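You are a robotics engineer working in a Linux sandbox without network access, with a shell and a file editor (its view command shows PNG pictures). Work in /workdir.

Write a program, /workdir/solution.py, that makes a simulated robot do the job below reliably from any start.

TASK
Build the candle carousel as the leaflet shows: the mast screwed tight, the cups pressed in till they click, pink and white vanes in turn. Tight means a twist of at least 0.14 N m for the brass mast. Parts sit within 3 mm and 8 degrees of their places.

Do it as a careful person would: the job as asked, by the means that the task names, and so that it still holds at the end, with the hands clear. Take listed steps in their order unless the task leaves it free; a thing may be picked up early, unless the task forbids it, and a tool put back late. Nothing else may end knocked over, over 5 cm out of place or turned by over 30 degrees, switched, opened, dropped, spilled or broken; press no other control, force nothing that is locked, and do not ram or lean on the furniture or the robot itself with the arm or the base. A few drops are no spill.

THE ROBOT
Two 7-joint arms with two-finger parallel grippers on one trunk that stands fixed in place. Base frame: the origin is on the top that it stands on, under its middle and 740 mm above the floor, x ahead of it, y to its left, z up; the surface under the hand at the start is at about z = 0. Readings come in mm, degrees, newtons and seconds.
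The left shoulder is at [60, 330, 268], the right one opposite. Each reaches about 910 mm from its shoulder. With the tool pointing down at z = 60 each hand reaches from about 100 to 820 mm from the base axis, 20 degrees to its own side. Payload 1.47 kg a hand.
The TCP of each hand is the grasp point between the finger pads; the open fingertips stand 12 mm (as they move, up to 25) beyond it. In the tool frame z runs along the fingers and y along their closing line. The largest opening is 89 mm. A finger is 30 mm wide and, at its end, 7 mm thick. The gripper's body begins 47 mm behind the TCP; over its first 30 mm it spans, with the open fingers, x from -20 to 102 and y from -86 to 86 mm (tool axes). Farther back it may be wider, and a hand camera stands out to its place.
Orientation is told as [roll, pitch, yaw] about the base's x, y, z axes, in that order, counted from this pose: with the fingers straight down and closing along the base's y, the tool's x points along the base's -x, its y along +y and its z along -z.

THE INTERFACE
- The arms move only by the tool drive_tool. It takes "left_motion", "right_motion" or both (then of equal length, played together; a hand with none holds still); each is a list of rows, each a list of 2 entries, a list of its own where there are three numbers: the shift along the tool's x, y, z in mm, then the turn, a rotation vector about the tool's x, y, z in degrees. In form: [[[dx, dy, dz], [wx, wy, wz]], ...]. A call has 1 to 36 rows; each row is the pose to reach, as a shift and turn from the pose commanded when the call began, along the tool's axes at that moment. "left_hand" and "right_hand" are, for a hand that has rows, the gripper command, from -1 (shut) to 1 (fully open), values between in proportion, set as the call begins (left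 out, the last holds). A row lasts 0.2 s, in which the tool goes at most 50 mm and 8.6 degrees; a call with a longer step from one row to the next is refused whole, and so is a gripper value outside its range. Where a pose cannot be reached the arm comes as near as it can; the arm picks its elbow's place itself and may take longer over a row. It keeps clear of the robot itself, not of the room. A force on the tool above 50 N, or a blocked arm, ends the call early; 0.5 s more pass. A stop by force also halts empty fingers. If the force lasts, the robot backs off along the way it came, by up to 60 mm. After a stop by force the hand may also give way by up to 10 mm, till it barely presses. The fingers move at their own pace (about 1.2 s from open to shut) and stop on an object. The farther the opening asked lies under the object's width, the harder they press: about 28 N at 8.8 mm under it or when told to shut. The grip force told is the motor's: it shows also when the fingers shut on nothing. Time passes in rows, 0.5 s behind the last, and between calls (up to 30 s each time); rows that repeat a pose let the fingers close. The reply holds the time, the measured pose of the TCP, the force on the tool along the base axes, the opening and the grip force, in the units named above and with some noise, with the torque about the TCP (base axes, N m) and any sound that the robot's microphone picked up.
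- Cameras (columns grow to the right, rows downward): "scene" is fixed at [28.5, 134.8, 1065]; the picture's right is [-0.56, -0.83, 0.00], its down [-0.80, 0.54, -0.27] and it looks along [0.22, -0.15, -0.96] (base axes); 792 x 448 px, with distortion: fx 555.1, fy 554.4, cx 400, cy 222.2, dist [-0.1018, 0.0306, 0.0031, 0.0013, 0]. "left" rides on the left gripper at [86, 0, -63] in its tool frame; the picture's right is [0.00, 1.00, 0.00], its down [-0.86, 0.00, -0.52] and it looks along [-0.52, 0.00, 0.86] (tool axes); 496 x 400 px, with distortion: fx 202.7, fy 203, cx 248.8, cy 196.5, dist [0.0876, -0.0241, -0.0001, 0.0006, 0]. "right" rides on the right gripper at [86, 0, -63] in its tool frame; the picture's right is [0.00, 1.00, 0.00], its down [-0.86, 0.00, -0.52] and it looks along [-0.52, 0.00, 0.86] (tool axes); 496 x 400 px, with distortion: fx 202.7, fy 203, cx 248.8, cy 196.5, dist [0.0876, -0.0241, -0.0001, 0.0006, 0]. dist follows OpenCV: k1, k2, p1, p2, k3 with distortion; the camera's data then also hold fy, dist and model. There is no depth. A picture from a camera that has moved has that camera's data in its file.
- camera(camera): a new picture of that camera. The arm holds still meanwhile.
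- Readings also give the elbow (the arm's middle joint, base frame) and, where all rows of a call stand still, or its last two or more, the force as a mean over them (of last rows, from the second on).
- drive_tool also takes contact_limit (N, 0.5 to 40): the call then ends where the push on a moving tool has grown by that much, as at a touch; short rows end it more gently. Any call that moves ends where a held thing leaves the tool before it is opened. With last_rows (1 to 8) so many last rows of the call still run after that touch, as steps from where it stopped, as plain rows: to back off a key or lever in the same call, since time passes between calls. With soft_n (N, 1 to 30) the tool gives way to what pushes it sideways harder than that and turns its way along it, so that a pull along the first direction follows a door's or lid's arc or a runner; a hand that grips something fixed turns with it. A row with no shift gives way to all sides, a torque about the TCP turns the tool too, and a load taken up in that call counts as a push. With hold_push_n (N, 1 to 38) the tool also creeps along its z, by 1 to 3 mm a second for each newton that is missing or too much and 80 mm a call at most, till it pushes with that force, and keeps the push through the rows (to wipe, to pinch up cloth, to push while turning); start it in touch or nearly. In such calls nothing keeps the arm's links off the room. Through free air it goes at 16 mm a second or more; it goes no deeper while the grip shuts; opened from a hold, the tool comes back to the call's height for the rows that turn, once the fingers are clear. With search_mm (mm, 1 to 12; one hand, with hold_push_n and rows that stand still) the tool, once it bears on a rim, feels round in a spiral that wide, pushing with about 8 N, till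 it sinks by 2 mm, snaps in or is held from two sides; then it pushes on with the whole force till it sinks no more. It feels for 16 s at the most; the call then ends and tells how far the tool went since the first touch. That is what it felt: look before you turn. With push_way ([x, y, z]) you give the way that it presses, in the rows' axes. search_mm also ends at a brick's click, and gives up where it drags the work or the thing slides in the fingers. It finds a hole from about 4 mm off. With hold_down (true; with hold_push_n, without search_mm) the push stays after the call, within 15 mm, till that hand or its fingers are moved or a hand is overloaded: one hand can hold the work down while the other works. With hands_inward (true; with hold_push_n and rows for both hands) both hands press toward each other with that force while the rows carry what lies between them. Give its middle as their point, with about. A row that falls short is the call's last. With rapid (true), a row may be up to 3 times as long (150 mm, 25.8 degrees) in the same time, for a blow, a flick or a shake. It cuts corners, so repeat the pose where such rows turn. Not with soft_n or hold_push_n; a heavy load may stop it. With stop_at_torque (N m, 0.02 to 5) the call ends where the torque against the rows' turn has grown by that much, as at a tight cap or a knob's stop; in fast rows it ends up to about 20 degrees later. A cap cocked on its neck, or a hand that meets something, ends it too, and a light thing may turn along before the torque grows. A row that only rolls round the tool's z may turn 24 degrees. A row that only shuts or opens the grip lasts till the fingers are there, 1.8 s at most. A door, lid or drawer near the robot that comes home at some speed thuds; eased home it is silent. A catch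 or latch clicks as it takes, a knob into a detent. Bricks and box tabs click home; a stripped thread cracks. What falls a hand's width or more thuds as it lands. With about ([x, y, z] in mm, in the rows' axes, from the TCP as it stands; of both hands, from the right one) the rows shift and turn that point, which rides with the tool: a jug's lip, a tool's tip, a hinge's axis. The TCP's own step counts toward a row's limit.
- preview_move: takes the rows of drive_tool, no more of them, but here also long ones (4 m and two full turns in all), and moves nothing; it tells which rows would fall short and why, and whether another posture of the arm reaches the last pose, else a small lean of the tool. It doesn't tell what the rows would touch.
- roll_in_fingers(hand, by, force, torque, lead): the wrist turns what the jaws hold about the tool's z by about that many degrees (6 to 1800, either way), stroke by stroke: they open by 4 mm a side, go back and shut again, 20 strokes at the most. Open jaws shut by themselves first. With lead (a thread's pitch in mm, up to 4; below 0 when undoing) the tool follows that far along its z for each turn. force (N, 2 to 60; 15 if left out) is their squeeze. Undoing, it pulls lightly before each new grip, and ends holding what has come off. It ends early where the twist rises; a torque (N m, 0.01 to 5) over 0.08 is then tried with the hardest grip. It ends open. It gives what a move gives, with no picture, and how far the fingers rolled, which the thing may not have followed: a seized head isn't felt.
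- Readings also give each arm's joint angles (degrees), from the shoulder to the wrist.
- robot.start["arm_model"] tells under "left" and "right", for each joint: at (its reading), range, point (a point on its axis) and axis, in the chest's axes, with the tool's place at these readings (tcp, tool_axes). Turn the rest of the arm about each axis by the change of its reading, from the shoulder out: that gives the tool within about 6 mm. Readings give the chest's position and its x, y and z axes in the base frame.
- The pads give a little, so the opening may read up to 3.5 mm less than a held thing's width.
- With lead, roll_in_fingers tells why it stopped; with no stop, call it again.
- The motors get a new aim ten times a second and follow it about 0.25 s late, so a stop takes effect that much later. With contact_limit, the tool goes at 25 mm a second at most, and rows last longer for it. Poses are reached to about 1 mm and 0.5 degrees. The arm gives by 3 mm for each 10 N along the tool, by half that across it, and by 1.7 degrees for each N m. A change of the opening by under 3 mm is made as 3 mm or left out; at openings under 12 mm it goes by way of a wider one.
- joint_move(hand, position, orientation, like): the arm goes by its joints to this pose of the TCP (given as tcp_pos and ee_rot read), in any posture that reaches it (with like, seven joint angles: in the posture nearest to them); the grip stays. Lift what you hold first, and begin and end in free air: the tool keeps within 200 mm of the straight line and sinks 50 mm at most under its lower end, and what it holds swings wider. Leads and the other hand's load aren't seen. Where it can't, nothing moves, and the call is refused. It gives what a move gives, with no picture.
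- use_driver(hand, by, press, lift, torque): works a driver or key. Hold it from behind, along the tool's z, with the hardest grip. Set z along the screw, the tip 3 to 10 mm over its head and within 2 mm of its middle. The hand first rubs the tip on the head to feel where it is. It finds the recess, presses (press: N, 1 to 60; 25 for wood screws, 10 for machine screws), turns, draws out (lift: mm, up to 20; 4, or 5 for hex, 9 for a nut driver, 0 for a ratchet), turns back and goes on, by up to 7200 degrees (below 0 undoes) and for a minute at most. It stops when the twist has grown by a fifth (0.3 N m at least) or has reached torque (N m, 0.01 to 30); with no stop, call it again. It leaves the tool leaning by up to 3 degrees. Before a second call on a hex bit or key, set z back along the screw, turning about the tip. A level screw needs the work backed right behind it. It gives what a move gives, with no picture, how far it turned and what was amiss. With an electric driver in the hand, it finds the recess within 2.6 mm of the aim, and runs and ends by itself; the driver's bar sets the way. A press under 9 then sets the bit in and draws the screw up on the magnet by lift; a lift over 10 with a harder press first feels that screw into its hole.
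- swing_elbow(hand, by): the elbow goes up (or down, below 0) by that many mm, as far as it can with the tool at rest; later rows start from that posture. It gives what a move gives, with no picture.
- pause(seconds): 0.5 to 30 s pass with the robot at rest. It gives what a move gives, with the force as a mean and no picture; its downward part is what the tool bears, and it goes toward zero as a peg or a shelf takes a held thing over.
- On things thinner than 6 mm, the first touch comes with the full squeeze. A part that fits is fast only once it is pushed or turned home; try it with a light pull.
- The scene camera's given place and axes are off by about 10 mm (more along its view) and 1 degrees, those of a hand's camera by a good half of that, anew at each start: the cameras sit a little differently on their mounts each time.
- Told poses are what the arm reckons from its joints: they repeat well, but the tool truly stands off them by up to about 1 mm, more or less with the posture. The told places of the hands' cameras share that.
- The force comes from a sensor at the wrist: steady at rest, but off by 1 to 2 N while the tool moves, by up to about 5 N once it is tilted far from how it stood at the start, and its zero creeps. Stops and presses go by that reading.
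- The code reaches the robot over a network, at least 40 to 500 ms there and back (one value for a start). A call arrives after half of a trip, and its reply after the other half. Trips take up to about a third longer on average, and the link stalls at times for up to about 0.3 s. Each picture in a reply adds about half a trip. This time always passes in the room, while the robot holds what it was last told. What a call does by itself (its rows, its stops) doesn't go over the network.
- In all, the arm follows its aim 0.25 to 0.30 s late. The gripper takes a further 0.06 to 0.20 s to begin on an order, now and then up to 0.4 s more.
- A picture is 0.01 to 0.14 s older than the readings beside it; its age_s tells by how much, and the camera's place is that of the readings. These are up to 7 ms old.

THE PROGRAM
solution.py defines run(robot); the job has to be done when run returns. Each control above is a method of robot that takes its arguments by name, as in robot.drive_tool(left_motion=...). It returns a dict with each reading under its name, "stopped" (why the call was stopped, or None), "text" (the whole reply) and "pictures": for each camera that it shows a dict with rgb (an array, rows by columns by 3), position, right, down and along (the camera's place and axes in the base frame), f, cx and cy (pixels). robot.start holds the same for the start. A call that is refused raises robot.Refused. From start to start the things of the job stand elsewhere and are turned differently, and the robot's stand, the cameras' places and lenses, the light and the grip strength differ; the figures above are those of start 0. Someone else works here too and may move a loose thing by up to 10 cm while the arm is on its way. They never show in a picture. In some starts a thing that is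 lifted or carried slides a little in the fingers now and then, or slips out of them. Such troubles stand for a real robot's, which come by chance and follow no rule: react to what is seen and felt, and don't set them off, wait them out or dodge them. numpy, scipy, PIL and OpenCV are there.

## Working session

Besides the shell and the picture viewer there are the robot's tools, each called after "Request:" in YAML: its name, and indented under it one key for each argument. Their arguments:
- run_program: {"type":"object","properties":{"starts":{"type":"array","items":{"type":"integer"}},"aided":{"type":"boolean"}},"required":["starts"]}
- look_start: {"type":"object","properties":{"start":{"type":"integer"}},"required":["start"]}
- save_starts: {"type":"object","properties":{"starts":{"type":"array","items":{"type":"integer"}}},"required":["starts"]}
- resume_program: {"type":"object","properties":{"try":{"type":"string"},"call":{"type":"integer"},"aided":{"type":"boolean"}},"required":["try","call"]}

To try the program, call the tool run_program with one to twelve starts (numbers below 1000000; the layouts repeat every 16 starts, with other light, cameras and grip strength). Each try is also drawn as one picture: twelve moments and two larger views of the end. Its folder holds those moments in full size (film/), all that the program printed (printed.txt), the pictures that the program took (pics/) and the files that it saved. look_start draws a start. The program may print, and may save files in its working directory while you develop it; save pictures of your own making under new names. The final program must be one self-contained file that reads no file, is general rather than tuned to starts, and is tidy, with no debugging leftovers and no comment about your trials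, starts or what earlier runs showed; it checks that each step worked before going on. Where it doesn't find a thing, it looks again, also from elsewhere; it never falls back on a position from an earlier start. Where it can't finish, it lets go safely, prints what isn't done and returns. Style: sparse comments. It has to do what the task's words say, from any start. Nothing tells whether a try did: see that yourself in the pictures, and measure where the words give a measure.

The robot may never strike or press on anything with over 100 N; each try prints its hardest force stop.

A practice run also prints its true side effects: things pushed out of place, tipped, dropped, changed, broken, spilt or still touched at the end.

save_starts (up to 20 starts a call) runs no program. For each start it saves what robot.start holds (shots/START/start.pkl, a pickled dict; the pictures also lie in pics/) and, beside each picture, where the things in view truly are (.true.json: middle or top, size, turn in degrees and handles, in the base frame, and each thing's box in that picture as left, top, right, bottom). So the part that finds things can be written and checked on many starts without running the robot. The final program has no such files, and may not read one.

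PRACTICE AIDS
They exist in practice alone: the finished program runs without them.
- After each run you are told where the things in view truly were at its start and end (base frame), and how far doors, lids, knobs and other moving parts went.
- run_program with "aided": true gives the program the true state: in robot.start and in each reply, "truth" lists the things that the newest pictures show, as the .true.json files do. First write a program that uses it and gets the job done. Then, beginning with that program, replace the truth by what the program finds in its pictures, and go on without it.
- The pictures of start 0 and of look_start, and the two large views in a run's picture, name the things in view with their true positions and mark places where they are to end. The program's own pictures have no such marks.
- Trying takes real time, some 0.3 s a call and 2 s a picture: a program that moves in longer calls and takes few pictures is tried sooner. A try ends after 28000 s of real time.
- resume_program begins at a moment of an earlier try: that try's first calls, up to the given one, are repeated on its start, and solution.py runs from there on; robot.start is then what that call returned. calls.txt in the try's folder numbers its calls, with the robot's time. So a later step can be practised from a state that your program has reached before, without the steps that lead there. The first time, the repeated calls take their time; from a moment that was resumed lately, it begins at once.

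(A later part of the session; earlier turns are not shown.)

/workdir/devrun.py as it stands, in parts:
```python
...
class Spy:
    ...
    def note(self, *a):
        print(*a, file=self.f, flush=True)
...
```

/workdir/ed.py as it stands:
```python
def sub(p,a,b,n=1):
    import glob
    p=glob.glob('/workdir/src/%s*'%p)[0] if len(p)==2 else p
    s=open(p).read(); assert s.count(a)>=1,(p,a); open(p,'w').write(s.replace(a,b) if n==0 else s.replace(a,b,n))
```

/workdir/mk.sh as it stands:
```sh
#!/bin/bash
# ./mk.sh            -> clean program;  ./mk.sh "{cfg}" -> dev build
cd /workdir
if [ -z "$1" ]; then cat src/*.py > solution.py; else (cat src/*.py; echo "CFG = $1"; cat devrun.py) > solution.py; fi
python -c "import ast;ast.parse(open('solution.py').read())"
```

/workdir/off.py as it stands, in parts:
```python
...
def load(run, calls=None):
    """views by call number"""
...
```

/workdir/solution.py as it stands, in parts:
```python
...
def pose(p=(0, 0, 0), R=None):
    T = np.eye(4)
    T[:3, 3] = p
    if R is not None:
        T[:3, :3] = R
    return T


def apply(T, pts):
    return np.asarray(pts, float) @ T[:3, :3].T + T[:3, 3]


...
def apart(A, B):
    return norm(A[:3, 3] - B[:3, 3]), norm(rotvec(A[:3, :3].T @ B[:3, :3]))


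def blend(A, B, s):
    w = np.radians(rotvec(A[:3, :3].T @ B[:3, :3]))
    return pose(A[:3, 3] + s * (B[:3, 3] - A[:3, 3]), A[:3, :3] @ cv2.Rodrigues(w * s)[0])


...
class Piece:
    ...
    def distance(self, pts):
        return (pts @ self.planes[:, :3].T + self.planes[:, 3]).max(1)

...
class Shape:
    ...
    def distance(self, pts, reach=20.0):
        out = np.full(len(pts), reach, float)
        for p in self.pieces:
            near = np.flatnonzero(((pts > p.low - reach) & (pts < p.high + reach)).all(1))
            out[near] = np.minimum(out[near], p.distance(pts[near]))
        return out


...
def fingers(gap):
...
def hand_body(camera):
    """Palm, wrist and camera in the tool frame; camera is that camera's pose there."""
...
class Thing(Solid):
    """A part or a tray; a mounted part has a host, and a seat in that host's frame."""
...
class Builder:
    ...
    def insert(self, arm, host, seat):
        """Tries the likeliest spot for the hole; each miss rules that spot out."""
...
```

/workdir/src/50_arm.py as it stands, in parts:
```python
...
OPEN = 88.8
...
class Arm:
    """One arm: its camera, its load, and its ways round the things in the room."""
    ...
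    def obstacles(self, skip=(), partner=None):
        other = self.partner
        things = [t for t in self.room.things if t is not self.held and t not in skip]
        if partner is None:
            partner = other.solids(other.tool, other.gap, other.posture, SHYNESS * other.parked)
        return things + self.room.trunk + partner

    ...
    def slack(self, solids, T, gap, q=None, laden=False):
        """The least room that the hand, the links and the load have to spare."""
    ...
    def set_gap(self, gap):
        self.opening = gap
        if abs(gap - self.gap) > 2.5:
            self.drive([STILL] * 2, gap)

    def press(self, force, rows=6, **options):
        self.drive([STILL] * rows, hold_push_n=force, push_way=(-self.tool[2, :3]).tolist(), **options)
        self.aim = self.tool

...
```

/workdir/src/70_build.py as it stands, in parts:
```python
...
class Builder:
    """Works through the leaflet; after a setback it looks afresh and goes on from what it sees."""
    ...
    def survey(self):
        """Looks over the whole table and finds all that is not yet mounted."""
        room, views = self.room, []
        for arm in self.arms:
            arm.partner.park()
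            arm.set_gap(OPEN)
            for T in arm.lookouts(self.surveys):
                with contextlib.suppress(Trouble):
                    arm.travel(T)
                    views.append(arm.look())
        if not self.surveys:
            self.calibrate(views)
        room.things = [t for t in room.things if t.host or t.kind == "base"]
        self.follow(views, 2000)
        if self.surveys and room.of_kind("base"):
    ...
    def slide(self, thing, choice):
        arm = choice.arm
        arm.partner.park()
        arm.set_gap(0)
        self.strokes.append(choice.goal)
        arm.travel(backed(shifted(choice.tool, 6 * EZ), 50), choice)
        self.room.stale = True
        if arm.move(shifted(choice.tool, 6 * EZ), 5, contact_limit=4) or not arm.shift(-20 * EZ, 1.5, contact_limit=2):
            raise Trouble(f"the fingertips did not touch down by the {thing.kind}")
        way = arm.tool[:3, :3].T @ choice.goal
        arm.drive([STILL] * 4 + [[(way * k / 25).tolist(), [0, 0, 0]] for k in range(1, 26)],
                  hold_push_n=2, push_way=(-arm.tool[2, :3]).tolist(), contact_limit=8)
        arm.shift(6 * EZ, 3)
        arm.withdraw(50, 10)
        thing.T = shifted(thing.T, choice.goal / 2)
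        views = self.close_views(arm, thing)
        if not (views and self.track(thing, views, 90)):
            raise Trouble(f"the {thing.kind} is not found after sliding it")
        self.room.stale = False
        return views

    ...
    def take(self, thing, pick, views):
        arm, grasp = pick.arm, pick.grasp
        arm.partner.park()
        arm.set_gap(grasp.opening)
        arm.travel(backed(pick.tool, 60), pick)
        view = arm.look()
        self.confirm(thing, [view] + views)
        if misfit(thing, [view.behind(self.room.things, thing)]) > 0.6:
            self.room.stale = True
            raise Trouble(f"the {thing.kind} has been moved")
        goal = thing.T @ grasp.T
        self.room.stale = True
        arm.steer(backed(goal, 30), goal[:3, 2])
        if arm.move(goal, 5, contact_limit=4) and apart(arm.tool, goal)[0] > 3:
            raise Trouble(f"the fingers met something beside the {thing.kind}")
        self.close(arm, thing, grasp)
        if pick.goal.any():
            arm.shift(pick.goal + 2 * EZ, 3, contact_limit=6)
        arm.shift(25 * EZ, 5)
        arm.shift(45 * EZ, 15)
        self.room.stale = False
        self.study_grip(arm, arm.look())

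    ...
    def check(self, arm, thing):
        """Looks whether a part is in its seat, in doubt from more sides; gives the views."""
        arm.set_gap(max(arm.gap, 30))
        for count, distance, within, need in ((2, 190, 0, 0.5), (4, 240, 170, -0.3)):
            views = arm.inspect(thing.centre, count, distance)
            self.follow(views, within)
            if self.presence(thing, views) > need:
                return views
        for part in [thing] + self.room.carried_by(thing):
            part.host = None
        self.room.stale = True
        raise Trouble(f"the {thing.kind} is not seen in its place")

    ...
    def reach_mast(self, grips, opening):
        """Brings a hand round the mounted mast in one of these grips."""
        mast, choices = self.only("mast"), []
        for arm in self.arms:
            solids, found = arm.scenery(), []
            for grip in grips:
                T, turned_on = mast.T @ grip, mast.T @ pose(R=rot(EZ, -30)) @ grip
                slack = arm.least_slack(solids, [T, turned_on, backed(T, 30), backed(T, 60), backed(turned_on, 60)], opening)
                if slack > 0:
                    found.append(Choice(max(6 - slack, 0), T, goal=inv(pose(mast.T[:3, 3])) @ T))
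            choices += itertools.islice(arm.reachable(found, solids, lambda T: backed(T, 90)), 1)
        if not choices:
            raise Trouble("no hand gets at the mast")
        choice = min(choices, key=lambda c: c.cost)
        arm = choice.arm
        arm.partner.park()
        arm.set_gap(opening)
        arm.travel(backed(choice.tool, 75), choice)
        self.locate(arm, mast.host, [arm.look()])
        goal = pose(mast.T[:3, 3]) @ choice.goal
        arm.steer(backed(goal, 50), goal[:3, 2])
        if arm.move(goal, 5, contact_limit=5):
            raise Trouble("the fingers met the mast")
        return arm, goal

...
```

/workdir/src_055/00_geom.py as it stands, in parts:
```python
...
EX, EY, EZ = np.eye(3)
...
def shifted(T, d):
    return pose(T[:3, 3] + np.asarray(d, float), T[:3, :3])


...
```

View /workdir/v/a.png

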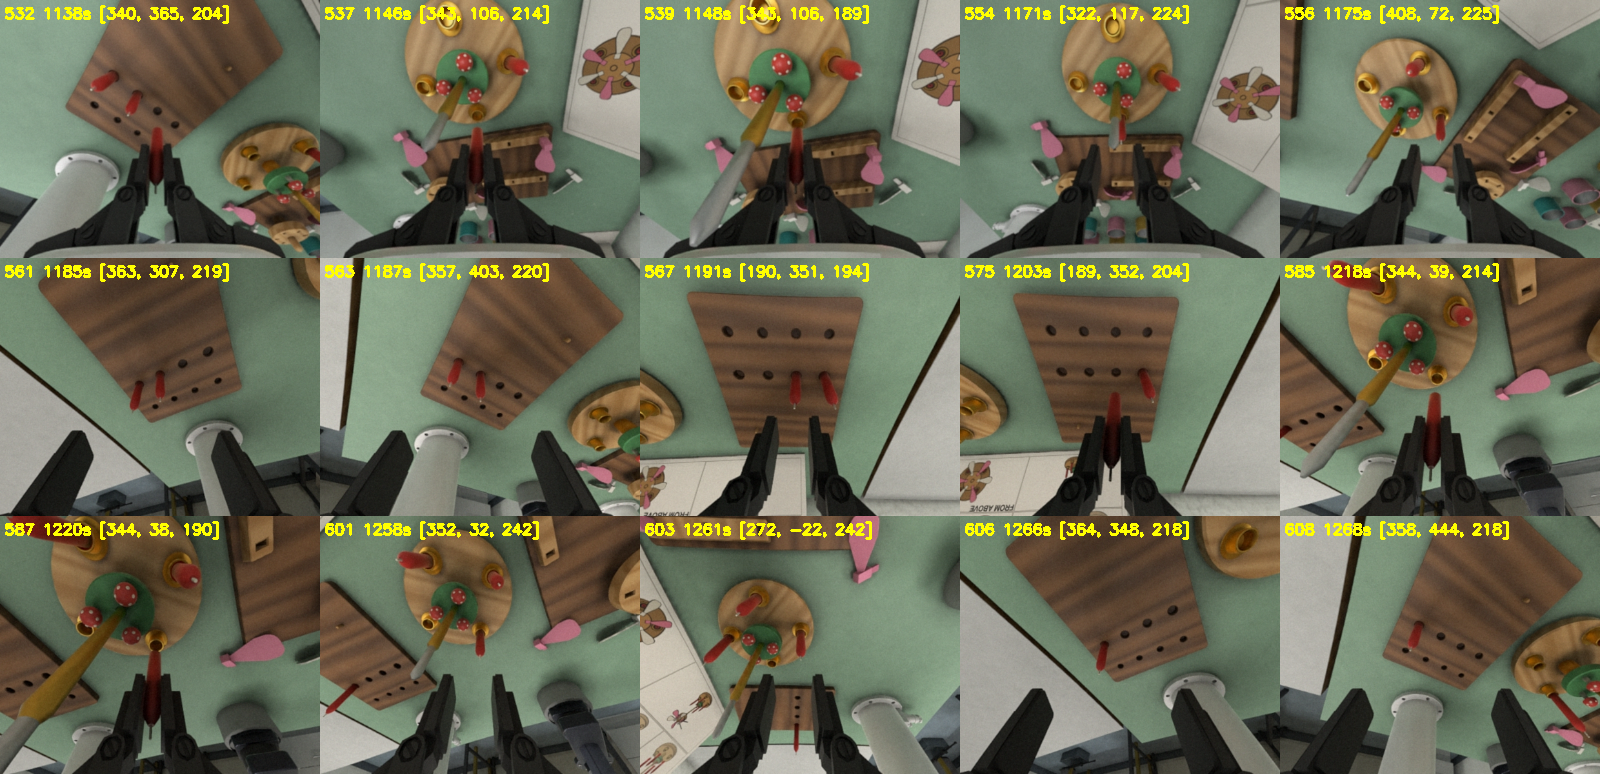

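```bash
cd /workdir && sed -n '598,612p' runs/057_start112/calls.txt; for k in 601 603 606 608; do cat runs/057_start112/pics/${k}_*.json; echo; done; ls runs/057_start112/pics/60*; sed -n 1,200p devrun.py
```

```text
598 1236.9 s drive_tool
599 1237.1 s camera
600 1254.7 s drive_tool
601 1257.7 s drive_tool
602 1257.9 s camera
603 1260.8 s drive_tool
604 1261.0 s camera
605 1264.7 s drive_tool
606 1266.1 s drive_tool
607 1266.3 s camera
608 1268.4 s drive_tool
609 1269.5 s drive_tool
610 1270.6 s drive_tool
611 1273.0 s drive_tool
612 1274.7 s drive_tool
{"position": [351.6, 31.9, 242.5], "right": [-0.4954, -0.8686, 0.0001], "down": [-0.7451, 0.425, 0.514], "along": [-0.4466, 0.2545, -0.8578], "f": 202.7, "cx": 248.8, "cy": 196.5, "fy": 203.0, "dist": [0.0876, -0.0241, -0.0001, 0.0006, 0], "model": "radial", "age_s": 0.05}
{"position": [271.7, -22.3, 241.8], "right": [-1.0, 0.0017, -0.0023], "down": [0.0003, 0.8559, 0.5172], "along": [0.0029, 0.5172, -0.8559], "f": 202.7, "cx": 248.8, "cy": 196.5, "fy": 203.0, "dist": [0.0876, -0.0241, -0.0001, 0.0006, 0], "model": "radial", "age_s": 0.045}
{"position": [364.5, 347.6, 218.1], "right": [-0.5013, -0.8653, 0.0007], "down": [-0.7397, 0.4289, 0.5186], "along": [-0.449, 0.2595, -0.855], "f": 202.7, "cx": 248.8, "cy": 196.5, "fy": 203.0, "dist": [0.0876, -0.0241, -0.0001, 0.0006, 0], "model": "radial", "age_s": 0.02}
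{"position": [358.3, 443.8, 218.1], "right": [0.4975, -0.8675, 0.0006], "down": [-0.741, -0.4246, 0.5202], "along": [-0.451, -0.2593, -0.854], "f": 202.7, "cx": 248.8, "cy": 196.5, "fy": 203.0, "dist": [0.0876, -0.0241, -0.0001, 0.0006, 0], "model": "radial", "age_s": 0.029}
runs/057_start112/pics/601_left.json
runs/057_start112/pics/601_left.png
runs/057_start112/pics/603_left.json
runs/057_start112/pics/603_left.png
runs/057_start112/pics/606_left.json
runs/057_start112/pics/606_left.png
runs/057_start112/pics/608_left.json
runs/057_start112/pics/608_left.png


# ---------------------------------------------------------------- DEV
import pickle, time, traceback, os
np.set_printoptions(suppress=True, precision=1, linewidth=250)
class Spy:
    def __init__(self, robot):
        self.robot, self.start, self.Refused, self.log = robot, robot.start, robot.Refused, []
        self.f = open('trace.txt', 'w'); self.truth = None; self.n = CFG.get('call', 0); self.pics = 0
        self.drops = self.busy = 0; self.rng = np.random.default_rng(int(abs(sum(robot.start['right_tcp_pos'])) * 10) + int(robot.start['pictures']['left']['rgb'].sum()) % 1000 if 'left' in (robot.start.get('pictures') or {}) else 1)
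    def note(self, *a):
        print(*a, file=self.f, flush=True)
    def __getattr__(self, name):
        fn = getattr(self.robot, name)
        def call(**kw):
            try:
                r = fn(**kw)
            except self.Refused as e:
                self.note('#', self.n, name, 'REFUSED', e); raise
            self.n += 1
            lite = {k: v for k, v in r.items() if k not in ('text',)}
            if r.get('pictures'):
                lite['pictures'] = {h: {**p, 'rgb': None} for h, p in r['pictures'].items()}; self.pics += 1
            self.log.append((name, {k: v for k, v in kw.items() if not k.endswith('motion')}, lite))
            if name == 'camera':
                self.truth = r.get('truth'); self.note('#', self.n, 'cam', kw['camera'][0], self.pics - 1); return r
            h = [h for h in HANDS if h + '_motion' in kw or kw.get('hand') == h][0]
            opts = ' '.join('%s=%s' % (k[:7], round(v, 2)) for k, v in kw.items() if isinstance(v, (int, float)))
            extra = [l[:75] for l in r.get('text', '').split('\n') if l.strip() and not l.startswith(('left_', 'right_', 'chest', 'time_s', 'left joints', 'right joints', 'taken', 'stops so', 'hardest'))]
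            self.note('#', self.n, h[0].upper(), name[:5], len(kw.get(h + '_motion', [])), opts, 't%.0f' % r['time_s'], np.array(r[h + '_tcp_pos']), np.round(r[h + '_ee_rot']).astype(int), 'F', np.array(r[h + '_wrist_force']), 'g', r[h + '_finger_gap'], *[e.replace('the force on the tool changed by', 'TOUCH')[:60] for e in extra])
            arm = self.b.arms[HANDS.index(h)] if getattr(self, 'b', None) else None
            if arm and arm.held and not arm.partner.held and CFG.get('drops') and name in ('drive_tool', 'joint_move') and not r.get('stopped') \
                    and not any(k in kw for k in ('hold_push_n', h + '_hand')) and r[h + '_finger_gap'] > 1 and self.busy == 0 and self.drops < CFG.get('maxdrops', 6) \
                    and arm.held.kind.split()[-1] in CFG.get('dropkinds', 'mast deck cup candle hub vane') and self.rng.random() < CFG['drops']:
                self.drops += 1; self.busy = 1
                base = self.b.only('base'); at = (tcp_of(r, h) @ inv(arm.grip)); c = apply(at, arm.held.shape.centre)
                self.note('@@ DROP', arm.held.kind, 'at', c, 'r%.0f' % norm((c - base.centre)[:2]))
                self.drive_tool(**{h + '_motion': [STILL] * 3, h + '_hand': min(1, 2 * (r[h + '_finger_gap'] + 12) / OPEN - 1)})
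                r = self.drive_tool(**{h + '_motion': [STILL] * 3, h + '_hand': -1}); self.busy = 0
            return r
        return call

def grasp_state(a):
    known = [g.T is a.grasp.T for g in grasps(a.held.kind)]
    return known.index(True) if True in known else {k: v for k, v in a.grasp.__dict__.items() if k != 'family'}

def grasp_from(kind, s):
    if not isinstance(s, dict): return grasps(kind)[s]
    g = copy.copy(grasps(kind)[0]); g.__dict__.update(s); return g

def state_of(b):
    T = b.room.things
    return dict(things=[(t.kind, t.T, t.quality, T.index(t.host) if t.host else None, t.seat) for t in T], heights=b.room.tops[..., 0].copy(), mat=b.room.mat,
                arms=[(a.eye.fix, a.eye.cast, a.mount, a.parked, a.held and T.index(a.held), a.held and grasp_state(a), a.grip) for a in b.arms],
                surveys=b.surveys, rolled=b.rolled, stale=b.room.stale, tight=b.tight, now={k: v for k, v in b.link.now.items() if k not in ('pictures', 'text')})

def restore(b, S):
    T = b.room.things = [Thing(k[0], pose(k[1][:3, 3], Rotation.from_matrix(k[1][:3, :3]).as_matrix())) for k in S['things']]
    for t, k in zip(T, S['things']): t.quality, t.host, t.seat = k[2], None if k[3] is None else T[k[3]], k[4]
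    b.room.tops = np.stack([cv2.dilate(S['heights'], disc(r)) for r in Room.SPREADS], -1); b.room.mat = S['mat']
    for a, k in zip(b.arms, S['arms']):
        a.eye.fix, a.eye.cast, a.mount, a.parked = k[:4]; a.body = hand_body(a.mount); a.cloud.cache_clear()
        if k[4]: a.held = T[k[4]]; a.grasp = grasp_from(a.held.kind, k[5]); a.grip = k[6]
    b.surveys, b.room.stale, b.tight = S['surveys'], S['stale'], S['tight']; b.rolled = S.get('rolled', 0)

def describe(x):
    if isinstance(x, Thing): return '%s@%s t%.0f y%.0f q%.2f' % (x.kind, x.centre, angle_between(x.T[:3, 2], EZ), bearing(x.T[:3, 0]), x.quality)
    if isinstance(x, Arm): return x.hand
    if isinstance(x, Grasp): return 'grasp(w%g z%s y%s)' % (x.width, np.round(x.T[:3, 2], 1), np.round(x.T[:3, 1], 1))
    if isinstance(x, Choice): return 'choice(%.1f %s %s tilt%.0f q%s)' % (x.cost, describe(x.arm), describe(x.grasp), angle_between(x.tool[:3, 2], -EZ), np.round(x.posture).astype(int))
    if isinstance(x, (str, bool, np.bool_)): return str(x)
    return ''

def watch(spy):
    states = {}
    def near_truth(t):
        c = [u for u in spy.truth or [] if t.kind.split()[-1] in u['name'].split()[-1] and norm(np.array(u['centre']) - t.centre) < 25]
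        if not c: return ''
        u = min(c, key=lambda u: norm(np.array(u['centre']) - t.centre))
        return 'TRUE %s t%d y%d' % (np.array(u['centre']) - t.centre, u['tilt'], u['yaw'])
    def wrap_method(cls, name):
        fn = getattr(cls, name)
        def inner(self, *a, **k):
            if name in ('step', 'put', 'pass_over') and cls is Builder:
                states[spy.n] = state_of(self)
            if name == 'step':
                spy.note('==== step at call', spy.n, self.steps_left()[0][0], 'cpu %.0f' % time.process_time())
                if CFG.get('until') and self.steps_left()[0][0].endswith(CFG['until']): raise KeyboardInterrupt
                CFG['steps'] = CFG.get('steps', 999) - 1
                if CFG['steps'] < 0 or spy.n > CFG.get('cap', 1900): raise KeyboardInterrupt
            quiet = name in ('track', 'study_grip', 'best_pick', 'seated', 'step')
            if not quiet: spy.note('>>', name, *[describe(x) for x in a])
            g0 = a[0].grip if name == 'study_grip' else None
            try:
                r = fn(self, *a, **k)
            except Trouble as e:
                if not getattr(e, 'told', 0): spy.note('!! TROUBLE in', name, e); e.told = 1
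                raise
            if name == 'track': spy.note('   ' + name, describe(a[0]), r, near_truth(a[0]))
            if name == 'study_grip':
                D = inv(a[0].grasp.T) @ a[0].grip
                spy.note('   grip', D[:3, 3], rotvec(D[:3, :3]), 'chg %.1f/%.1f' % apart(g0, a[0].grip), 'q%.2f' % support(a[0].held, [a[1]]), near_truth(a[0].held))
            if name == 'best_pick': spy.note('   best_pick', describe(self.thing), describe(r) if r else None)
            if name == 'survey':
                spy.note('   found', ' '.join('%s:%.2f' % (t.kind[:4], t.quality) for t in self.room.things)); states[spy.n] = state_of(self)
                if CFG.get('survey_only'): raise KeyboardInterrupt
            return r
        setattr(cls, name, inner)
    for name in ('step', 'survey', 'track', 'study_grip', 'take', 'pass_over', 'put', 'reach_mast', 'twist', 'tighten', 'recover', 'lay_down', 'slide', 'run_down', 'review'):
        if hasattr(Builder, name): wrap_method(Builder, name)
    wrap_method(Plan, 'best_pick')
    ins, snk = Builder.insert, Builder.sink
    def insert(self, arm, host, seat):
        self._g = lambda: levelled(host.T @ seat); return ins(self, arm, host, seat)
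    def sink(self, arm, level, feel):
        tip = arm.held.shape.low[2] * EZ; a = apply(inv(self._g()) @ arm.aim @ inv(arm.grip), tip)
        r = snk(self, arm, level, feel); off = inv(self._g()) @ arm.held.T
        spy.note('   sink', arm.held.kind, 'aim', a[:2], 'at', apply(off, tip) - tip, 'IN' if r else 'miss', 'cam', np.round((inv(self._g()) @ arm.tool)[:2, 0])); return r
    Builder.insert, Builder.sink = insert, sink
    global in_place
    plain = in_place
    def in_place(kind, off):
        if norm(off[:3, 3]) < 6: spy.note('   in_place', kind, off[:3, 3], rotvec(off[:3, :3]), plain(kind, off))
        return plain(kind, off)
    return states

def run(robot):
    spy = Spy(robot); states = watch(spy)
    if 'try' in CFG: spy.start = pickle.load(open('/workdir/runs/%s/log.pkl' % CFG['try'], 'rb'))['start']
    b = spy.b = Builder(spy)
    b.link.now = robot.start
    for a in b.arms: a.aim = a.tool
    try:
        if 'try' in CFG:
            restore(b, pickle.load(open('/workdir/runs/%s/states.pkl' % CFG['try'], 'rb'))[CFG['call']])
            b.rise = lambda: None
        exec(open('/workdir/' + CFG['exp']).read(), {**globals(), 'b': b, 'spy': spy}) if 'exp' in CFG else b.build()
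    except KeyboardInterrupt:
        pass
    except Exception:
        spy.note(traceback.format_exc()); print(traceback.format_exc()[-500:])
    finally:
        states['end'] = state_of(b)
        start = {**spy.start, 'pictures': {h: p for h, p in spy.start['pictures'].items() if h != 'scene'}}
        pickle.dump({'start': start, 'log': spy.log, 'first': CFG.get('call', 0)}, open('log.pkl', 'wb')); pickle.dump(states, open('states.pkl', 'wb'))
        print('calls', spy.n, 'pics', spy.pics, 'cpu %.0f' % time.process_time(), 'left', len(b.steps_left()))
```

```bash
cd /workdir && cat > t90.py <<'EOF'
import json,sys
sys.path.insert(0,'/workdir')
from solution import *
np.set_printoptions(suppress=True,precision=1)
def tool(k):
    j=json.load(open(f'runs/057_start112/pics/{k}_left.json'))
    C=pose(j['position'],Rotation.from_matrix(np.column_stack([j['right'],j['down'],j['along']])).as_matrix())
    M=pose([86,0,-63],Rotation.from_matrix(np.column_stack([[0,1,0],[-.86,0,-.52],[-.52,0,.86]])).as_matrix())
    return C@inv(M),M
A,M=tool(603);B,_=tool(606)
print(A[:3,3],B[:3,3],apart(A,B))
mast=Thing('mast',pose([322,78,22]))
body=hand_body(M)
for s in np.linspace(0,0.6,25):
    T=blend(A,B,s)
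    d=[mast.distance(apply(T,sh.points),60).min() for sh in fingers(89)+(body,)]
    print('%.2f'%s,T[:3,3],np.array(d),'mast tip in tool',apply(inv(T),[322,78,182]))
EOF
python t90.py
```

```text
[272.   63.7 178.8] [290.  390.7 155.2] (328.37626102781763, 60.01437132837735)
0.00 [272.   63.7 178.8] [-1.9 24.  42.8] mast tip in tool [-14.4 -50.   -3.1]
0.02 [272.4  71.9 178.2] [-1.3 23.4 42.2] mast tip in tool [ -4.9 -49.7  -3.7]
0.05 [272.9  80.  177.6] [-1.5 22.8 41.7] mast tip in tool [  4.5 -48.9  -4.3]
0.07 [273.3  88.2 177. ] [-1.1 22.2 41.1] mast tip in tool [ 13.9 -47.7  -4.9]
0.10 [273.8  96.4 176.4] [ 4.7 23.6 40.5] mast tip in tool [ 23.2 -46.1  -5.5]
0.12 [274.2 104.6 175.8] [13.6 26.1 39.9] mast tip in tool [ 32.5 -43.9  -6.1]
0.15 [274.7 112.7 175.2] [22.3 33.5 39.4] mast tip in tool [ 41.6 -41.4  -6.7]
0.17 [275.1 120.9 174.7] [31.3 41.1 46.3] mast tip in tool [ 50.7 -38.3  -7.3]
0.20 [275.6 129.1 174.1] [40.6 48.7 51.9] mast tip in tool [ 59.6 -34.9  -7.9]
0.22 [276.  137.3 173.5] [49.9 52.6 50.9] mast tip in tool [ 68.3 -31.   -8.5]
0.25 [276.5 145.4 172.9] [60.  60.  44.5] mast tip in tool [ 76.9 -26.6  -9.1]
0.27 [276.9 153.6 172.3] [60.  60.  43.8] mast tip in tool [ 85.3 -21.9  -9.7]
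0.30 [277.4 161.8 171.7] [60.  60.  43.2] mast tip in tool [ 93.5 -16.7 -10.3]
0.32 [277.8 170.  171.1] [60.  60.  42.6] mast tip in tool [101.4 -11.1 -10.9]
0.35 [278.3 178.1 170.5] [60. 60. 42.] mast tip in tool [109.1  -5.1 -11.5]
0.37 [278.7 186.3 169.9] [60.  60.  41.5] mast tip in tool [116.6   1.3 -12.1]
0.40 [279.2 194.5 169.4] [60.  60.  42.8] mast tip in tool [123.8   8.1 -12.7]
0.42 [279.6 202.7 168.8] [60.  60.  48.2] mast tip in tool [130.8  15.2 -13.3]
0.45 [280.1 210.8 168.2] [60.  60.  54.6] mast tip in tool [137.4  22.7 -13.9]
0.47 [280.5 219.  167.6] [60. 60. 60.] mast tip in tool [143.8  30.6 -14.5]
0.50 [281.  227.2 167. ] [60. 60. 60.] mast tip in tool [149.8  38.8 -15. ]
0.52 [281.4 235.4 166.4] [60. 60. 60.] mast tip in tool [155.4  47.4 -15.6]
0.55 [281.9 243.6 165.8] [60. 60. 60.] mast tip in tool [160.8  56.3 -16.2]
0.57 [282.3 251.7 165.2] [60. 60. 60.] mast tip in tool [165.7  65.4 -16.8]
0.60 [282.8 259.9 164.6] [60. 60. 60.] mast tip in tool [170.3  74.9 -17.4]
```

```bash
cd /workdir && cp -r src src_057 && cat > e1.py <<'EOF'
from ed import sub
sub('50','''    def press(self, force, rows=6, **options):''','''    def ready(self, gap):
        """Sets the opening of the empty hand, higher up if the fingers would brush something here."""
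        def roomy(T):
            return all(self.slack(solids, T, g) > 6 for g in sweep)
        solids = self.obstacles()
        sweep = [gap] + [g for g in range(0, 89, 11) if min(gap, self.gap) < g < max(gap, self.gap)]
        if abs(gap - self.gap) > 2.5 and not roomy(self.tool):
            self.travel(next(filter(roomy, (shifted(self.tool, h * EZ) for h in (30, 60, 100, 160))), self.berth))
        self.set_gap(gap)

    def press(self, force, rows=6, **options):''')
sub('70',"            arm.set_gap(OPEN)\n            for T in","            arm.ready(OPEN)\n            for T in")
sub('70',"        arm.set_gap(OPEN)\n        return arm.inspect","        arm.ready(OPEN)\n        return arm.inspect")
sub('70',"arm.set_gap(0)","arm.ready(0)")
sub('70',"        arm.set_gap(grasp.opening)\n        arm.travel","        arm.ready(grasp.opening)\n        arm.travel")
sub('70',"arm.set_gap(max(arm.gap, 30))","arm.ready(max(arm.gap, 30))")
sub('70',"        arm.set_gap(opening)\n","        arm.ready(opening)\n")
sub('/workdir/devrun.py',"    ins, snk = Builder.insert, Builder.sink\n",'''    trv, rdy = Arm.travel, Arm.ready
    def travel(self, goal, choice=None, again=True):
        sol = self.obstacles(); lad = self.held is not None
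        s0, s1 = self.slack(sol, self.tool, self.gap, self.posture, lad), self.slack(sol, goal, self.gap, None, lad)
        if min(s0, s1) < 3:
            T = self.tool if s0 < s1 else goal
            who = min(sol, key=lambda o: self.slack([o], T, self.gap, self.posture if s0 < s1 else None, lad))
            spy.note('@@ TIGHT travel start %.1f end %.1f' % (s0, s1), getattr(who, 'kind', 'other'), 'laden' * lad, 'from', traceback.extract_stack()[-2].name)
        return trv(self, goal, choice, again)
    def ready(self, gap):
        T, n = self.tool, spy.n; rdy(self, gap)
        if apart(T, self.tool)[0] > 5: spy.note('@@ READY rose', self.tool[:3, 3] - T[:3, 3], 'from', traceback.extract_stack()[-2].name)
    Arm.travel, Arm.ready = travel, ready
    ins, snk = Builder.insert, Builder.sink
''')
EOF
python e1.py && grep -n "set_gap" src/*.py && ./mk.sh "{}" && cat tr.sh
```

```text
src/50_arm.py:215:    def set_gap(self, gap):
src/50_arm.py:228:        self.set_gap(gap)
src/50_arm.py:360:                self.set_gap(max(self.gap, self.opening))
src/70_build.py:300:        taker.set_gap(second.opening)
src/70_build.py:313:        giver.set_gap(giver.grasp.opening)
src/70_build.py:334:        arm.set_gap(arm.grasp.width + fitting.release)
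src/70_build.py:468:        arm.set_gap(arm.grasp.opening + 6)
src/70_build.py:522:            arm.set_gap(40)
#!/bin/bash
# ./tr.sh RUN s|a|e from to [width] : s = summary, e = events only, a = all calls (between call numbers)
f=$(ls -d runs/$1*| head -1)/trace.txt
awk -v a=${3:-0} -v b=${4:-99999} '/^# /{n=$2} n>=a&&n<=b{ if ($0 ~ /^# /) print; else print n": "$0}' $f | 
case $2 in
 s) grep -v "^#" | grep -v "best_pick\|>> recover\|found";;
 e) grep "TROUBLE\|>> take\|>> pass\|>> lay\|>> survey\|False\|Trace\|Error\|found" | sed -E 's/@\[[^]]*\]//; s/ q\[.*//; s/grasp\(//; s/ z\[.*\]\)//';;
 a) grep -v " cam \|best_pick" | sed -E 's/ drive / /; s/\((left|right) hand\)//; s/TOUCH.*/TOUCH/';;
esac | sed -E 's/  +/ /g; s/\[ /[/g; s/ \]/]/g' | cut -c1-${5:-150}
```

Request:
run_program:
  starts: [112,109,108,110,104,101]
  aided: true

```text
start 112: the program ran to its end; ended at 2072 s after 1064 calls; force stops 0; side effects: none; picture: runs/058_start112/film.png
truly, at the start (base frame, mm): carousel base middle [322.0, 78.0, 17.0], turned -104.0 degrees; toadstool deck middle [377.0, 364.0, 28.0], turned -92.0 degrees; red chime candle middle [276.0, 389.0, 39.0], turned -92.0 degrees; red chime candle middle [274.0, 349.0, 39.0], turned -92.0 degrees; red chime candle middle [273.0, 309.0, 39.0], turned -92.0 degrees; red chime candle middle [272.0, 269.0, 39.0], turned -92.0 degrees; rotor hub middle [229.0, -141.0, 46.0], turned -90.0 degrees; pink vane middle [429.0, -81.0, 31.0], turned -90.0 degrees; white vane middle [146.0, -131.0, 8.0], turned 101.0 degrees; pink vane middle [180.0, -35.0, 17.0], turned -72.0 degrees; white vane middle [263.0, -276.0, 15.0], turned -69.0 degrees; pink vane middle [317.0, -192.0, 24.0], turned 138.0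 degrees; white vane middle [485.0, -201.0, 8.0], turned -138.0 degrees; brass mast middle [380.0, 276.0, 92.0], turned -92.0 degrees; brass candle cup middle [100.0, 198.0, 13.0], turned -85.0 degrees; brass candle cup middle [142.0, 92.0, 13.0], turned 69.0 degrees
truly, at the end (base frame, mm): carousel base middle [322.0, 76.0, 17.0], turned -112.0 degrees; toadstool deck middle [322.0, 76.0, 68.0], turned 38.0 degrees; red chime candle middle [299.0, 129.0, 62.0], turned 22.0 degrees; red chime candle middle [269.0, 53.0, 62.0], turned 119.0 degrees; red chime candle middle [376.0, 99.0, 62.0], turned 138.0 degrees; red chime candle middle [345.0, 22.0, 62.0], turned 110.0 degrees; rotor hub middle [322.0, 75.0, 192.0], turned 162.0 degrees; pink vane middle [379.0, 56.0, 204.0], turned -18.0 degrees; white vane middle [366.0, 115.0, 205.0], turned 42.0 degrees; pink vane middle [277.0, 34.0, 201.0], turned -138.0 degrees; white vane middle [264.0, 93.0, 203.0], turned 162.0 degrees; pink vane middle [309.0, 134.0, 204.0], turned 102.0 degrees; white vane middle [334.0, 16.0, 202.0], turned -78.0 degrees; brass mast middle [322.0, 76.0, 102.0], turned -46.0 degrees; brass candle cup middle [269.0, 53.0, 26.0], turned -170.0 degrees; brass candle cup middle [376.0, 98.0, 26.0], turned -23.0 degrees
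Setback: the white vane left the fingers.
The carousel is built.
calls 1064 pics 189 cpu 263 left 0

start 109: the program ran to its end; ended at 1869 s after 1066 calls; force stops 0; side effects: none; picture: runs/058_start109/film.png
truly, at the start (base frame, mm): carousel base middle [275.0, 117.0, 17.0], turned 90.0 degrees; toadstool deck middle [402.0, 374.0, 28.0], turned -98.0 degrees; red chime candle middle [304.0, 410.0, 39.0], turned -98.0 degrees; red chime candle middle [298.0, 370.0, 39.0], turned -98.0 degrees; red chime candle middle [293.0, 331.0, 39.0], turned -98.0 degrees; red chime candle middle [287.0, 291.0, 39.0], turned -98.0 degrees; rotor hub middle [196.0, -154.0, 46.0], turned -103.0 degrees; pink vane middle [419.0, -15.0, 24.0], turned 10.0 degrees; white vane middle [248.0, -35.0, 24.0], turned 101.0 degrees; pink vane middle [105.0, -19.0, 8.0], turned 165.0 degrees; white vane middle [404.0, -149.0, 24.0], turned 1.0 degrees; pink vane middle [308.0, -212.0, 16.0], turned -126.0 degrees; white vane middle [502.0, -203.0, 8.0], turned -14.0 degrees; brass mast middle [395.0, 286.0, 92.0], turned -98.0 degrees; brass candle cup middle [45.0, 406.0, 13.0], turned 3.0 degrees; brass candle cup middle [228.0, 533.0, 13.0], turned -143.0 degrees
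truly, at the end (base frame, mm): carousel base middle [275.0, 118.0, 17.0], turned 56.0 degrees; toadstool deck middle [275.0, 118.0, 68.0], turned 176.0 degrees; red chime candle middle [265.0, 175.0, 62.0], turned 2.0 degrees; red chime candle middle [219.0, 107.0, 62.0], turned 126.0 degrees; red chime candle middle [332.0, 129.0, 62.0], turned -56.0 degrees; red chime candle middle [286.0, 61.0, 62.0], turned -143.0 degrees; rotor hub middle [275.0, 118.0, 192.0], turned -129.0 degrees; pink vane middle [314.0, 166.0, 202.0], turned 51.0 degrees; white vane middle [237.0, 72.0, 204.0], turned -129.0 degrees; pink vane middle [216.0, 129.0, 203.0], turned 171.0 degrees; white vane middle [335.0, 109.0, 203.0], turned -10.0 degrees; pink vane middle [297.0, 62.0, 204.0], turned -69.0 degrees; white vane middle [254.0, 175.0, 202.0], turned 111.0 degrees; brass mast middle [275.0, 118.0, 102.0], turned -60.0 degrees; brass candle cup middle [218.0, 107.0, 26.0], turned -138.0 degrees; brass candle cup middle [264.0, 175.0, 26.0], turned -13.0 degrees
Setback: the cup has to be taken afresh.
The carousel is built.
calls 1066 pics 186 cpu 250 left 0

start 108: the program ran to its end; ended at 1801 s after 1003 calls; force stops 0; side effects: none; picture: runs/058_start108/film.png
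truly, at the start (base frame, mm): carousel base middle [381.0, -48.0, 17.0], turned -105.0 degrees; toadstool deck middle [254.0, 329.0, 16.0], turned -50.0 degrees; red chime candle middle [331.0, 237.0, 39.0], turned -90.0 degrees; red chime candle middle [331.0, 197.0, 39.0], turned -90.0 degrees; red chime candle middle [331.0, 157.0, 39.0], turned -90.0 degrees; red chime candle middle [331.0, 117.0, 39.0], turned -90.0 degrees; rotor hub middle [263.0, -354.0, 46.0], turned -110.0 degrees; pink vane middle [442.0, -219.0, 35.0], turned 51.0 degrees; white vane middle [384.0, -150.0, 15.0], turned 1.0 degrees; pink vane middle [435.0, -438.0, 12.0], turned -98.0 degrees; white vane middle [182.0, -195.0, 16.0], turned 142.0 degrees; pink vane middle [333.0, -251.0, 24.0], turned 25.0 degrees; white vane middle [551.0, -329.0, 8.0], turned 42.0 degrees; brass mast middle [439.0, 127.0, 92.0], turned -90.0 degrees; brass candle cup middle [88.0, 189.0, 13.0], turned -180.0 degrees; brass candle cup middle [183.0, 128.0, 13.0], turned 67.0 degrees
truly, at the end (base frame, mm): carousel base middle [378.0, -45.0, 17.0], turned -112.0 degrees; toadstool deck middle [378.0, -45.0, 68.0], turned -142.0 degrees; red chime candle middle [356.0, 9.0, 62.0], turned -165.0 degrees; red chime candle middle [432.0, -22.0, 62.0], turned -69.0 degrees; red chime candle middle [325.0, -67.0, 62.0], turned -38.0 degrees; rotor hub middle [377.0, -44.0, 192.0], turned 84.0 degrees; pink vane middle [432.0, -20.0, 204.0], turned 24.0 degrees; white vane middle [321.0, -68.0, 202.0], turned -156.0 degrees; pink vane middle [328.0, -9.0, 201.0], turned 146.0 degrees; white vane middle [384.0, 16.0, 202.0], turned 84.0 degrees; pink vane middle [370.0, -104.0, 204.0], turned -96.0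 degrees; white vane middle [425.0, -81.0, 206.0], turned -39.0 degrees; brass mast middle [378.0, -45.0, 102.0], turned -130.0 degrees; brass candle cup middle [324.0, -67.0, 26.0], turned 114.0 degrees; brass candle cup middle [355.0, 9.0, 26.0], turned 49.0 degrees; brass candle cup middle [400.0, -98.0, 26.0], turned -112.0 degrees
The carousel is built.
calls 1003 pics 175 cpu 200 left 0

start 110: the program ran to its end; ended at 1878 s after 982 calls; force stops 0; side effects: none; picture: runs/058_start110/film.png
truly, at the start (base frame, mm): carousel base middle [360.0, -55.0, 17.0], turned -89.0 degrees; toadstool deck middle [436.0, 251.0, 28.0], turned -88.0 degrees; red chime candle middle [333.0, 271.0, 39.0], turned -88.0 degrees; red chime candle middle [334.0, 231.0, 39.0], turned -88.0 degrees; red chime candle middle [336.0, 191.0, 39.0], turned -88.0 degrees; red chime candle middle [337.0, 151.0, 39.0], turned -88.0 degrees; rotor hub middle [261.0, -210.0, 46.0], turned -157.0 degrees; pink vane middle [518.0, -369.0, 8.0], turned 101.0 degrees; white vane middle [202.0, -387.0, 16.0], turned -140.0 degrees; pink vane middle [396.0, -266.0, 24.0], turned 50.0 degrees; white vane middle [357.0, -238.0, 31.0], turned -101.0 degrees; pink vane middle [345.0, -371.0, 24.0], turned -78.0 degrees; white vane middle [409.0, -471.0, 15.0], turned -177.0 degrees; brass mast middle [444.0, 164.0, 92.0], turned -88.0 degrees; brass candle cup middle [136.0, 143.0, 13.0], turned 109.0 degrees; brass candle cup middle [308.0, 74.0, 13.0], turned 176.0 degrees
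truly, at the end (base frame, mm): carousel base middle [360.0, -56.0, 17.0], turned -89.0 degrees; toadstool deck middle [360.0, -56.0, 68.0], turned -165.0 degrees; red chime candle middle [320.0, -97.0, 62.0], turned -59.0 degrees; red chime candle middle [319.0, -16.0, 62.0], turned 131.0 degrees; red chime candle middle [402.0, -97.0, 62.0], turned -133.0 degrees; red chime candle middle [401.0, -14.0, 62.0], turned 119.0 degrees; rotor hub middle [360.0, -56.0, 192.0], turned 105.0 degrees; pink vane middle [376.0, -114.0, 204.0], turned -76.0 degrees; white vane middle [419.0, -71.0, 203.0], turned -15.0 degrees; pink vane middle [403.0, -12.0, 202.0], turned 45.0 degrees; white vane middle [317.0, -98.0, 204.0], turned -135.0 degrees; pink vane middle [302.0, -40.0, 203.0], turned 165.0 degrees; white vane middle [345.0, 3.0, 202.0], turned 105.0 degrees; brass mast middle [360.0, -56.0, 102.0], turned 151.0 degrees; brass candle cup middle [320.0, -97.0, 26.0], turned -1.0 degrees; brass candle cup middle [319.0, -15.0, 26.0], turned 88.0 degrees
The carousel is built.
calls 981 pics 173 cpu 193 left 0

start 104: the program ran to its end; ended at 2163 s after 1158 calls; force stops 0; side effects: none; picture: runs/058_start104/film.png
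truly, at the start (base frame, mm): carousel base middle [380.0, 212.0, 17.0], turned -104.0 degrees; toadstool deck middle [420.0, 502.0, 28.0], turned -89.0 degrees; red chime candle middle [318.0, 521.0, 39.0], turned -89.0 degrees; red chime candle middle [319.0, 481.0, 39.0], turned -89.0 degrees; red chime candle middle [320.0, 441.0, 39.0], turned -89.0 degrees; red chime candle middle [321.0, 401.0, 39.0], turned -89.0 degrees; rotor hub middle [168.0, -57.0, 34.0], turned -48.0 degrees; pink vane middle [522.0, -120.0, 12.0], turned -55.0 degrees; white vane middle [397.0, -13.0, 24.0], turned -98.0 degrees; pink vane middle [317.0, 127.0, 12.0], turned 13.0 degrees; white vane middle [212.0, 51.0, 17.0], turned -62.0 degrees; pink vane middle [319.0, -93.0, 24.0], turned 123.0 degrees; white vane middle [596.0, -8.0, 8.0], turned -34.0 degrees; brass mast middle [428.0, 414.0, 92.0], turned -89.0 degrees; brass candle cup middle [192.0, 279.0, 13.0], turned -85.0 degrees; brass candle cup middle [177.0, 462.0, 13.0], turned -155.0 degrees
truly, at the end (base frame, mm): carousel base middle [379.0, 214.0, 17.0], turned -105.0 degrees; toadstool deck middle [380.0, 214.0, 68.0], turned -179.0 degrees; red chime candle middle [350.0, 264.0, 62.0], turned 121.0 degrees; red chime candle middle [329.0, 184.0, 62.0], turned -146.0 degrees; red chime candle middle [409.0, 164.0, 62.0], turned -62.0 degrees; red chime candle middle [430.0, 243.0, 62.0], turned 73.0 degrees; rotor hub middle [379.0, 213.0, 192.0], turned 105.0 degrees; pink vane middle [421.0, 256.0, 205.0], turned 45.0 degrees; white vane middle [437.0, 198.0, 204.0], turned -15.0 degrees; pink vane middle [320.0, 229.0, 202.0], turned 165.0 degrees; white vane middle [336.0, 171.0, 201.0], turned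 -135.0 degrees; pink vane middle [394.0, 155.0, 202.0], turned -75.0 degrees; white vane middle [363.0, 272.0, 204.0], turned 105.0 degrees; brass mast middle [379.0, 214.0, 102.0], turned -126.0 degrees; brass candle cup middle [409.0, 164.0, 26.0], turned -100.0 degrees; brass candle cup middle [350.0, 264.0, 26.0], turned -90.0 degrees
Setback: the pink vane left the fingers.
Setback: the left arm fell short.
Setback: the white vane left the fingers.
Setback: the white vane has to be taken afresh.
The carousel is built.
calls 1158 pics 223 cpu 329 left 0

start 101: the program ran to its end; ended at 2202 s after 1069 calls; force stops 0; side effects: none; picture: runs/058_start101/film.png
truly, at the start (base frame, mm): carousel base middle [357.0, 45.0, 17.0], turned -90.0 degrees; toadstool deck middle [452.0, 319.0, 28.0], turned -91.0 degrees; red chime candle middle [350.0, 342.0, 39.0], turned -91.0 degrees; red chime candle middle [350.0, 302.0, 39.0], turned -91.0 degrees; red chime candle middle [349.0, 262.0, 39.0], turned -91.0 degrees; red chime candle middle [349.0, 222.0, 39.0], turned -91.0 degrees; rotor hub middle [300.0, -313.0, 46.0], turned 96.0 degrees; pink vane middle [498.0, -173.0, 31.0], turned -93.0 degrees; white vane middle [313.0, -103.0, 14.0], turned 166.0 degrees; pink vane middle [528.0, -379.0, 12.0], turned -72.0 degrees; white vane middle [152.0, -158.0, 8.0], turned -162.0 degrees; pink vane middle [506.0, -37.0, 8.0], turned 38.0 degrees; white vane middle [578.0, -304.0, 8.0], turned 17.0 degrees; brass mast middle [457.0, 231.0, 92.0], turned -91.0 degrees; brass candle cup middle [208.0, 105.0, 13.0], turned -72.0 degrees; brass candle cup middle [224.0, -59.0, 13.0], turned 83.0 degrees
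truly, at the end (base frame, mm): carousel base middle [356.0, 46.0, 17.0], turned -94.0 degrees; toadstool deck middle [356.0, 46.0, 68.0], turned -170.0 degrees; red chime candle middle [400.0, 84.0, 62.0], turned -25.0 degrees; red chime candle middle [394.0, 2.0, 62.0], turned -26.0 degrees; red chime candle middle [312.0, 9.0, 62.0], turned 40.0 degrees; red chime candle middle [318.0, 90.0, 62.0], turned 141.0 degrees; rotor hub middle [356.0, 46.0, 192.0], turned 12.0 degrees; pink vane middle [398.0, 2.0, 203.0], turned -48.0 degrees; white vane middle [338.0, -11.0, 205.0], turned -108.0 degrees; pink vane middle [298.0, 34.0, 205.0], turned -167.0 degrees; white vane middle [416.0, 60.0, 201.0], turned 12.0 degrees; pink vane middle [375.0, 104.0, 202.0], turned 72.0 degrees; white vane middle [316.0, 91.0, 203.0], turned 132.0 degrees; brass mast middle [356.0, 46.0, 102.0], turned -127.0 degrees; brass candle cup middle [400.0, 84.0, 26.0], turned 86.0 degrees; brass candle cup middle [312.0, 8.0, 26.0], turned -15.0 degrees
Setback: the left arm fell short.
The carousel is built.
calls 1069 pics 184 cpu 206 left 0
```

```bash
cd /workdir; for d in runs/058_*; do echo == $d; awk '/^# /{n=$2} /@@|TROUBLE/{print n": "$0}' $d/trace.txt | cut -c1-130; done; grep -h -B1 -A1 -i "short\|reach" runs/058_start10[14]/trace.txt | cut -c1-260 | head -40
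```

```text
== runs/058_start101
56: @@ READY rose [-0.4  0.1 29.9] from take
84: @@ TIGHT travel start 0.1 end 15.0 mast  from ready
86: @@ READY rose [ 0.4 -0.2 30.3] from check
369: @@ READY rose [-0.9 -0.2 59.6] from close_views
594: !! TROUBLE in take the left arm fell short
595: @@ TIGHT travel start -1.0 end 12.2 base  from ready
598: @@ READY rose [-0.1  0.6 29.9] from survey
614: @@ TIGHT travel start 15.0 end -1.7 base  from survey
619: @@ TIGHT travel start -1.8 end 15.0 base  from survey
640: @@ TIGHT travel start 15.0 end -3.3 base  from survey
645: @@ TIGHT travel start -3.6 end 15.0 base  from survey
658: @@ TIGHT travel start 15.0 end 1.6 hub  from take
== runs/058_start104
66: @@ READY rose [-0.9 -0.2 30. ] from take
94: @@ TIGHT travel start 2.1 end 15.0 mast  from ready
96: @@ READY rose [-0.2 -0.3 30.4] from check
553: !! TROUBLE in pass_over the pink vane left the fingers
564: @@ TIGHT travel start 15.0 end -6.6 base  from survey
569: @@ TIGHT travel start -6.5 end 15.0 base  from survey
573: @@ TIGHT travel start 15.0 end -21.3 base  from survey
578: @@ TIGHT travel start -21.8 end 15.0 base  from survey
590: @@ TIGHT travel start 15.0 end -15.0 base  from survey
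595: @@ TIGHT travel start -14.0 end 15.0 base  from survey
793: !! TROUBLE in take the left arm fell short
795: @@ TIGHT travel start -4.1 end 15.0 base  from park
825: !! TROUBLE in pass_over the white vane left the fingers
1039: !! TROUBLE in step the white vane has to be taken afresh
1062: @@ TIGHT travel start 15.0 end -21.3 base  from survey
1064: @@ TIGHT travel start -22.1 end 15.0 base  from survey
== runs/058_start108
51: @@ READY rose [ 0.1 -0.4 30.1] from take
79: @@ TIGHT travel start 0.5 end 15.0 mast  from ready
84: @@ READY rose [ 0.4 -0.2 29.6] from check
== runs/058_start109
61: @@ READY rose [-0.3  0.  30.1] from take
102: @@ TIGHT travel start 0.7 end 15.0 mast  from ready
104: @@ READY rose [-0.4  0.  30.3] from check
197: @@ TIGHT travel start 1.7 end 6.8 other laden from put
284: @@ TIGHT travel start 2.6 end 15.0 base laden from lay_down
294: !! TROUBLE in step the cup has to be taken afresh
309: @@ TIGHT travel start 15.0 end 0.8 base  from survey
314: @@ TIGHT travel start 1.0 end 15.0 base  from survey
335: @@ TIGHT travel start 15.0 end -2.1 base  from survey
340: @@ TIGHT travel start -2.5 end 15.0 base  from survey
469: @@ READY rose [ 0.1  0.3 59.8] from close_views
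== runs/058_start110
65: @@ READY rose [ 0.1 -0.3 30.2] from take
193: @@ TIGHT travel start 15.0 end 2.4 mast laden from put
209: @@ TIGHT travel start 1.7 end 15.0 mast  from ready
211: @@ READY rose [ 0.3  0.1 29.6] from close_views
229: @@ TIGHT travel start 15.0 end 2.4 mast laden from put
247: @@ TIGHT travel start 1.6 end 15.0 mast  from ready
249: @@ READY rose [-0.1 -0.3 30. ] from close_views
== runs/058_start112
91: @@ TIGHT travel start 1.3 end 15.0 mast  from ready
93: @@ READY rose [ 0.   0.  30.2] from check
498: @@ READY rose [-0.5  0.6 30.2] from close_views
788: !! TROUBLE in pass_over the white vane left the fingers
833: @@ TIGHT travel start 15.0 end -10.1 base  from survey
838: @@ TIGHT travel start -10.6 end 15.0 base  from survey
>> twist
>> reach_mast  
# 91 L drive 2 left_ha=-0.1 t281 [312.5  43.5 189.7] [  0 -22   0] F [-0.2 -0.3  0.3] g 39.9
--
# 594 L drive 7 contact=4 t1271 [ 350.4 -117.1   51.7] [ 2 20 76] F [-0.4 -0.5  0.1] g 22.8 the left forearm leant on something, up to 45 N
!! TROUBLE in take the left arm fell short
>> recover
--
>> twist
>> reach_mast  
# 102 L drive 2 left_ha=-0.1 t283 [414.4 186.7 181.4] [  0 -22 150] F [ 0.  -0.5 -0.4] g 40.0
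--
# 791 L drive 7  t1478 [229.9   9.4 119.1] [ 46   8 -35] F [-0.5  0.9  0. ] g 13.9
# 792 L drive 3  t1479 [202.4 -13.4  96.1] [ 47   8 -35] F [-0.6  0.5 -0.2] g 13.9 left hand out of reach, approached as far as the arm can: ro
# 793 L drive 2  t1480 [202.4 -13.4  96. ] [ 46   8 -35] F [-0.5  0.6 -0.1] g 13.9 left hand out of reach, approached as far as the arm can: ro
!! TROUBLE in take the left arm fell short
>> recover
# 794 L drive 8 contact=8 t1481 [202.4 -13.4  96.1] [ 46   8 -35] F [-0.5  0.5 -0.1] g 13.9 left hand out of reach, approached as far as the arm can: ro
==== step at call 794 mount a pink vane cpu 194
```

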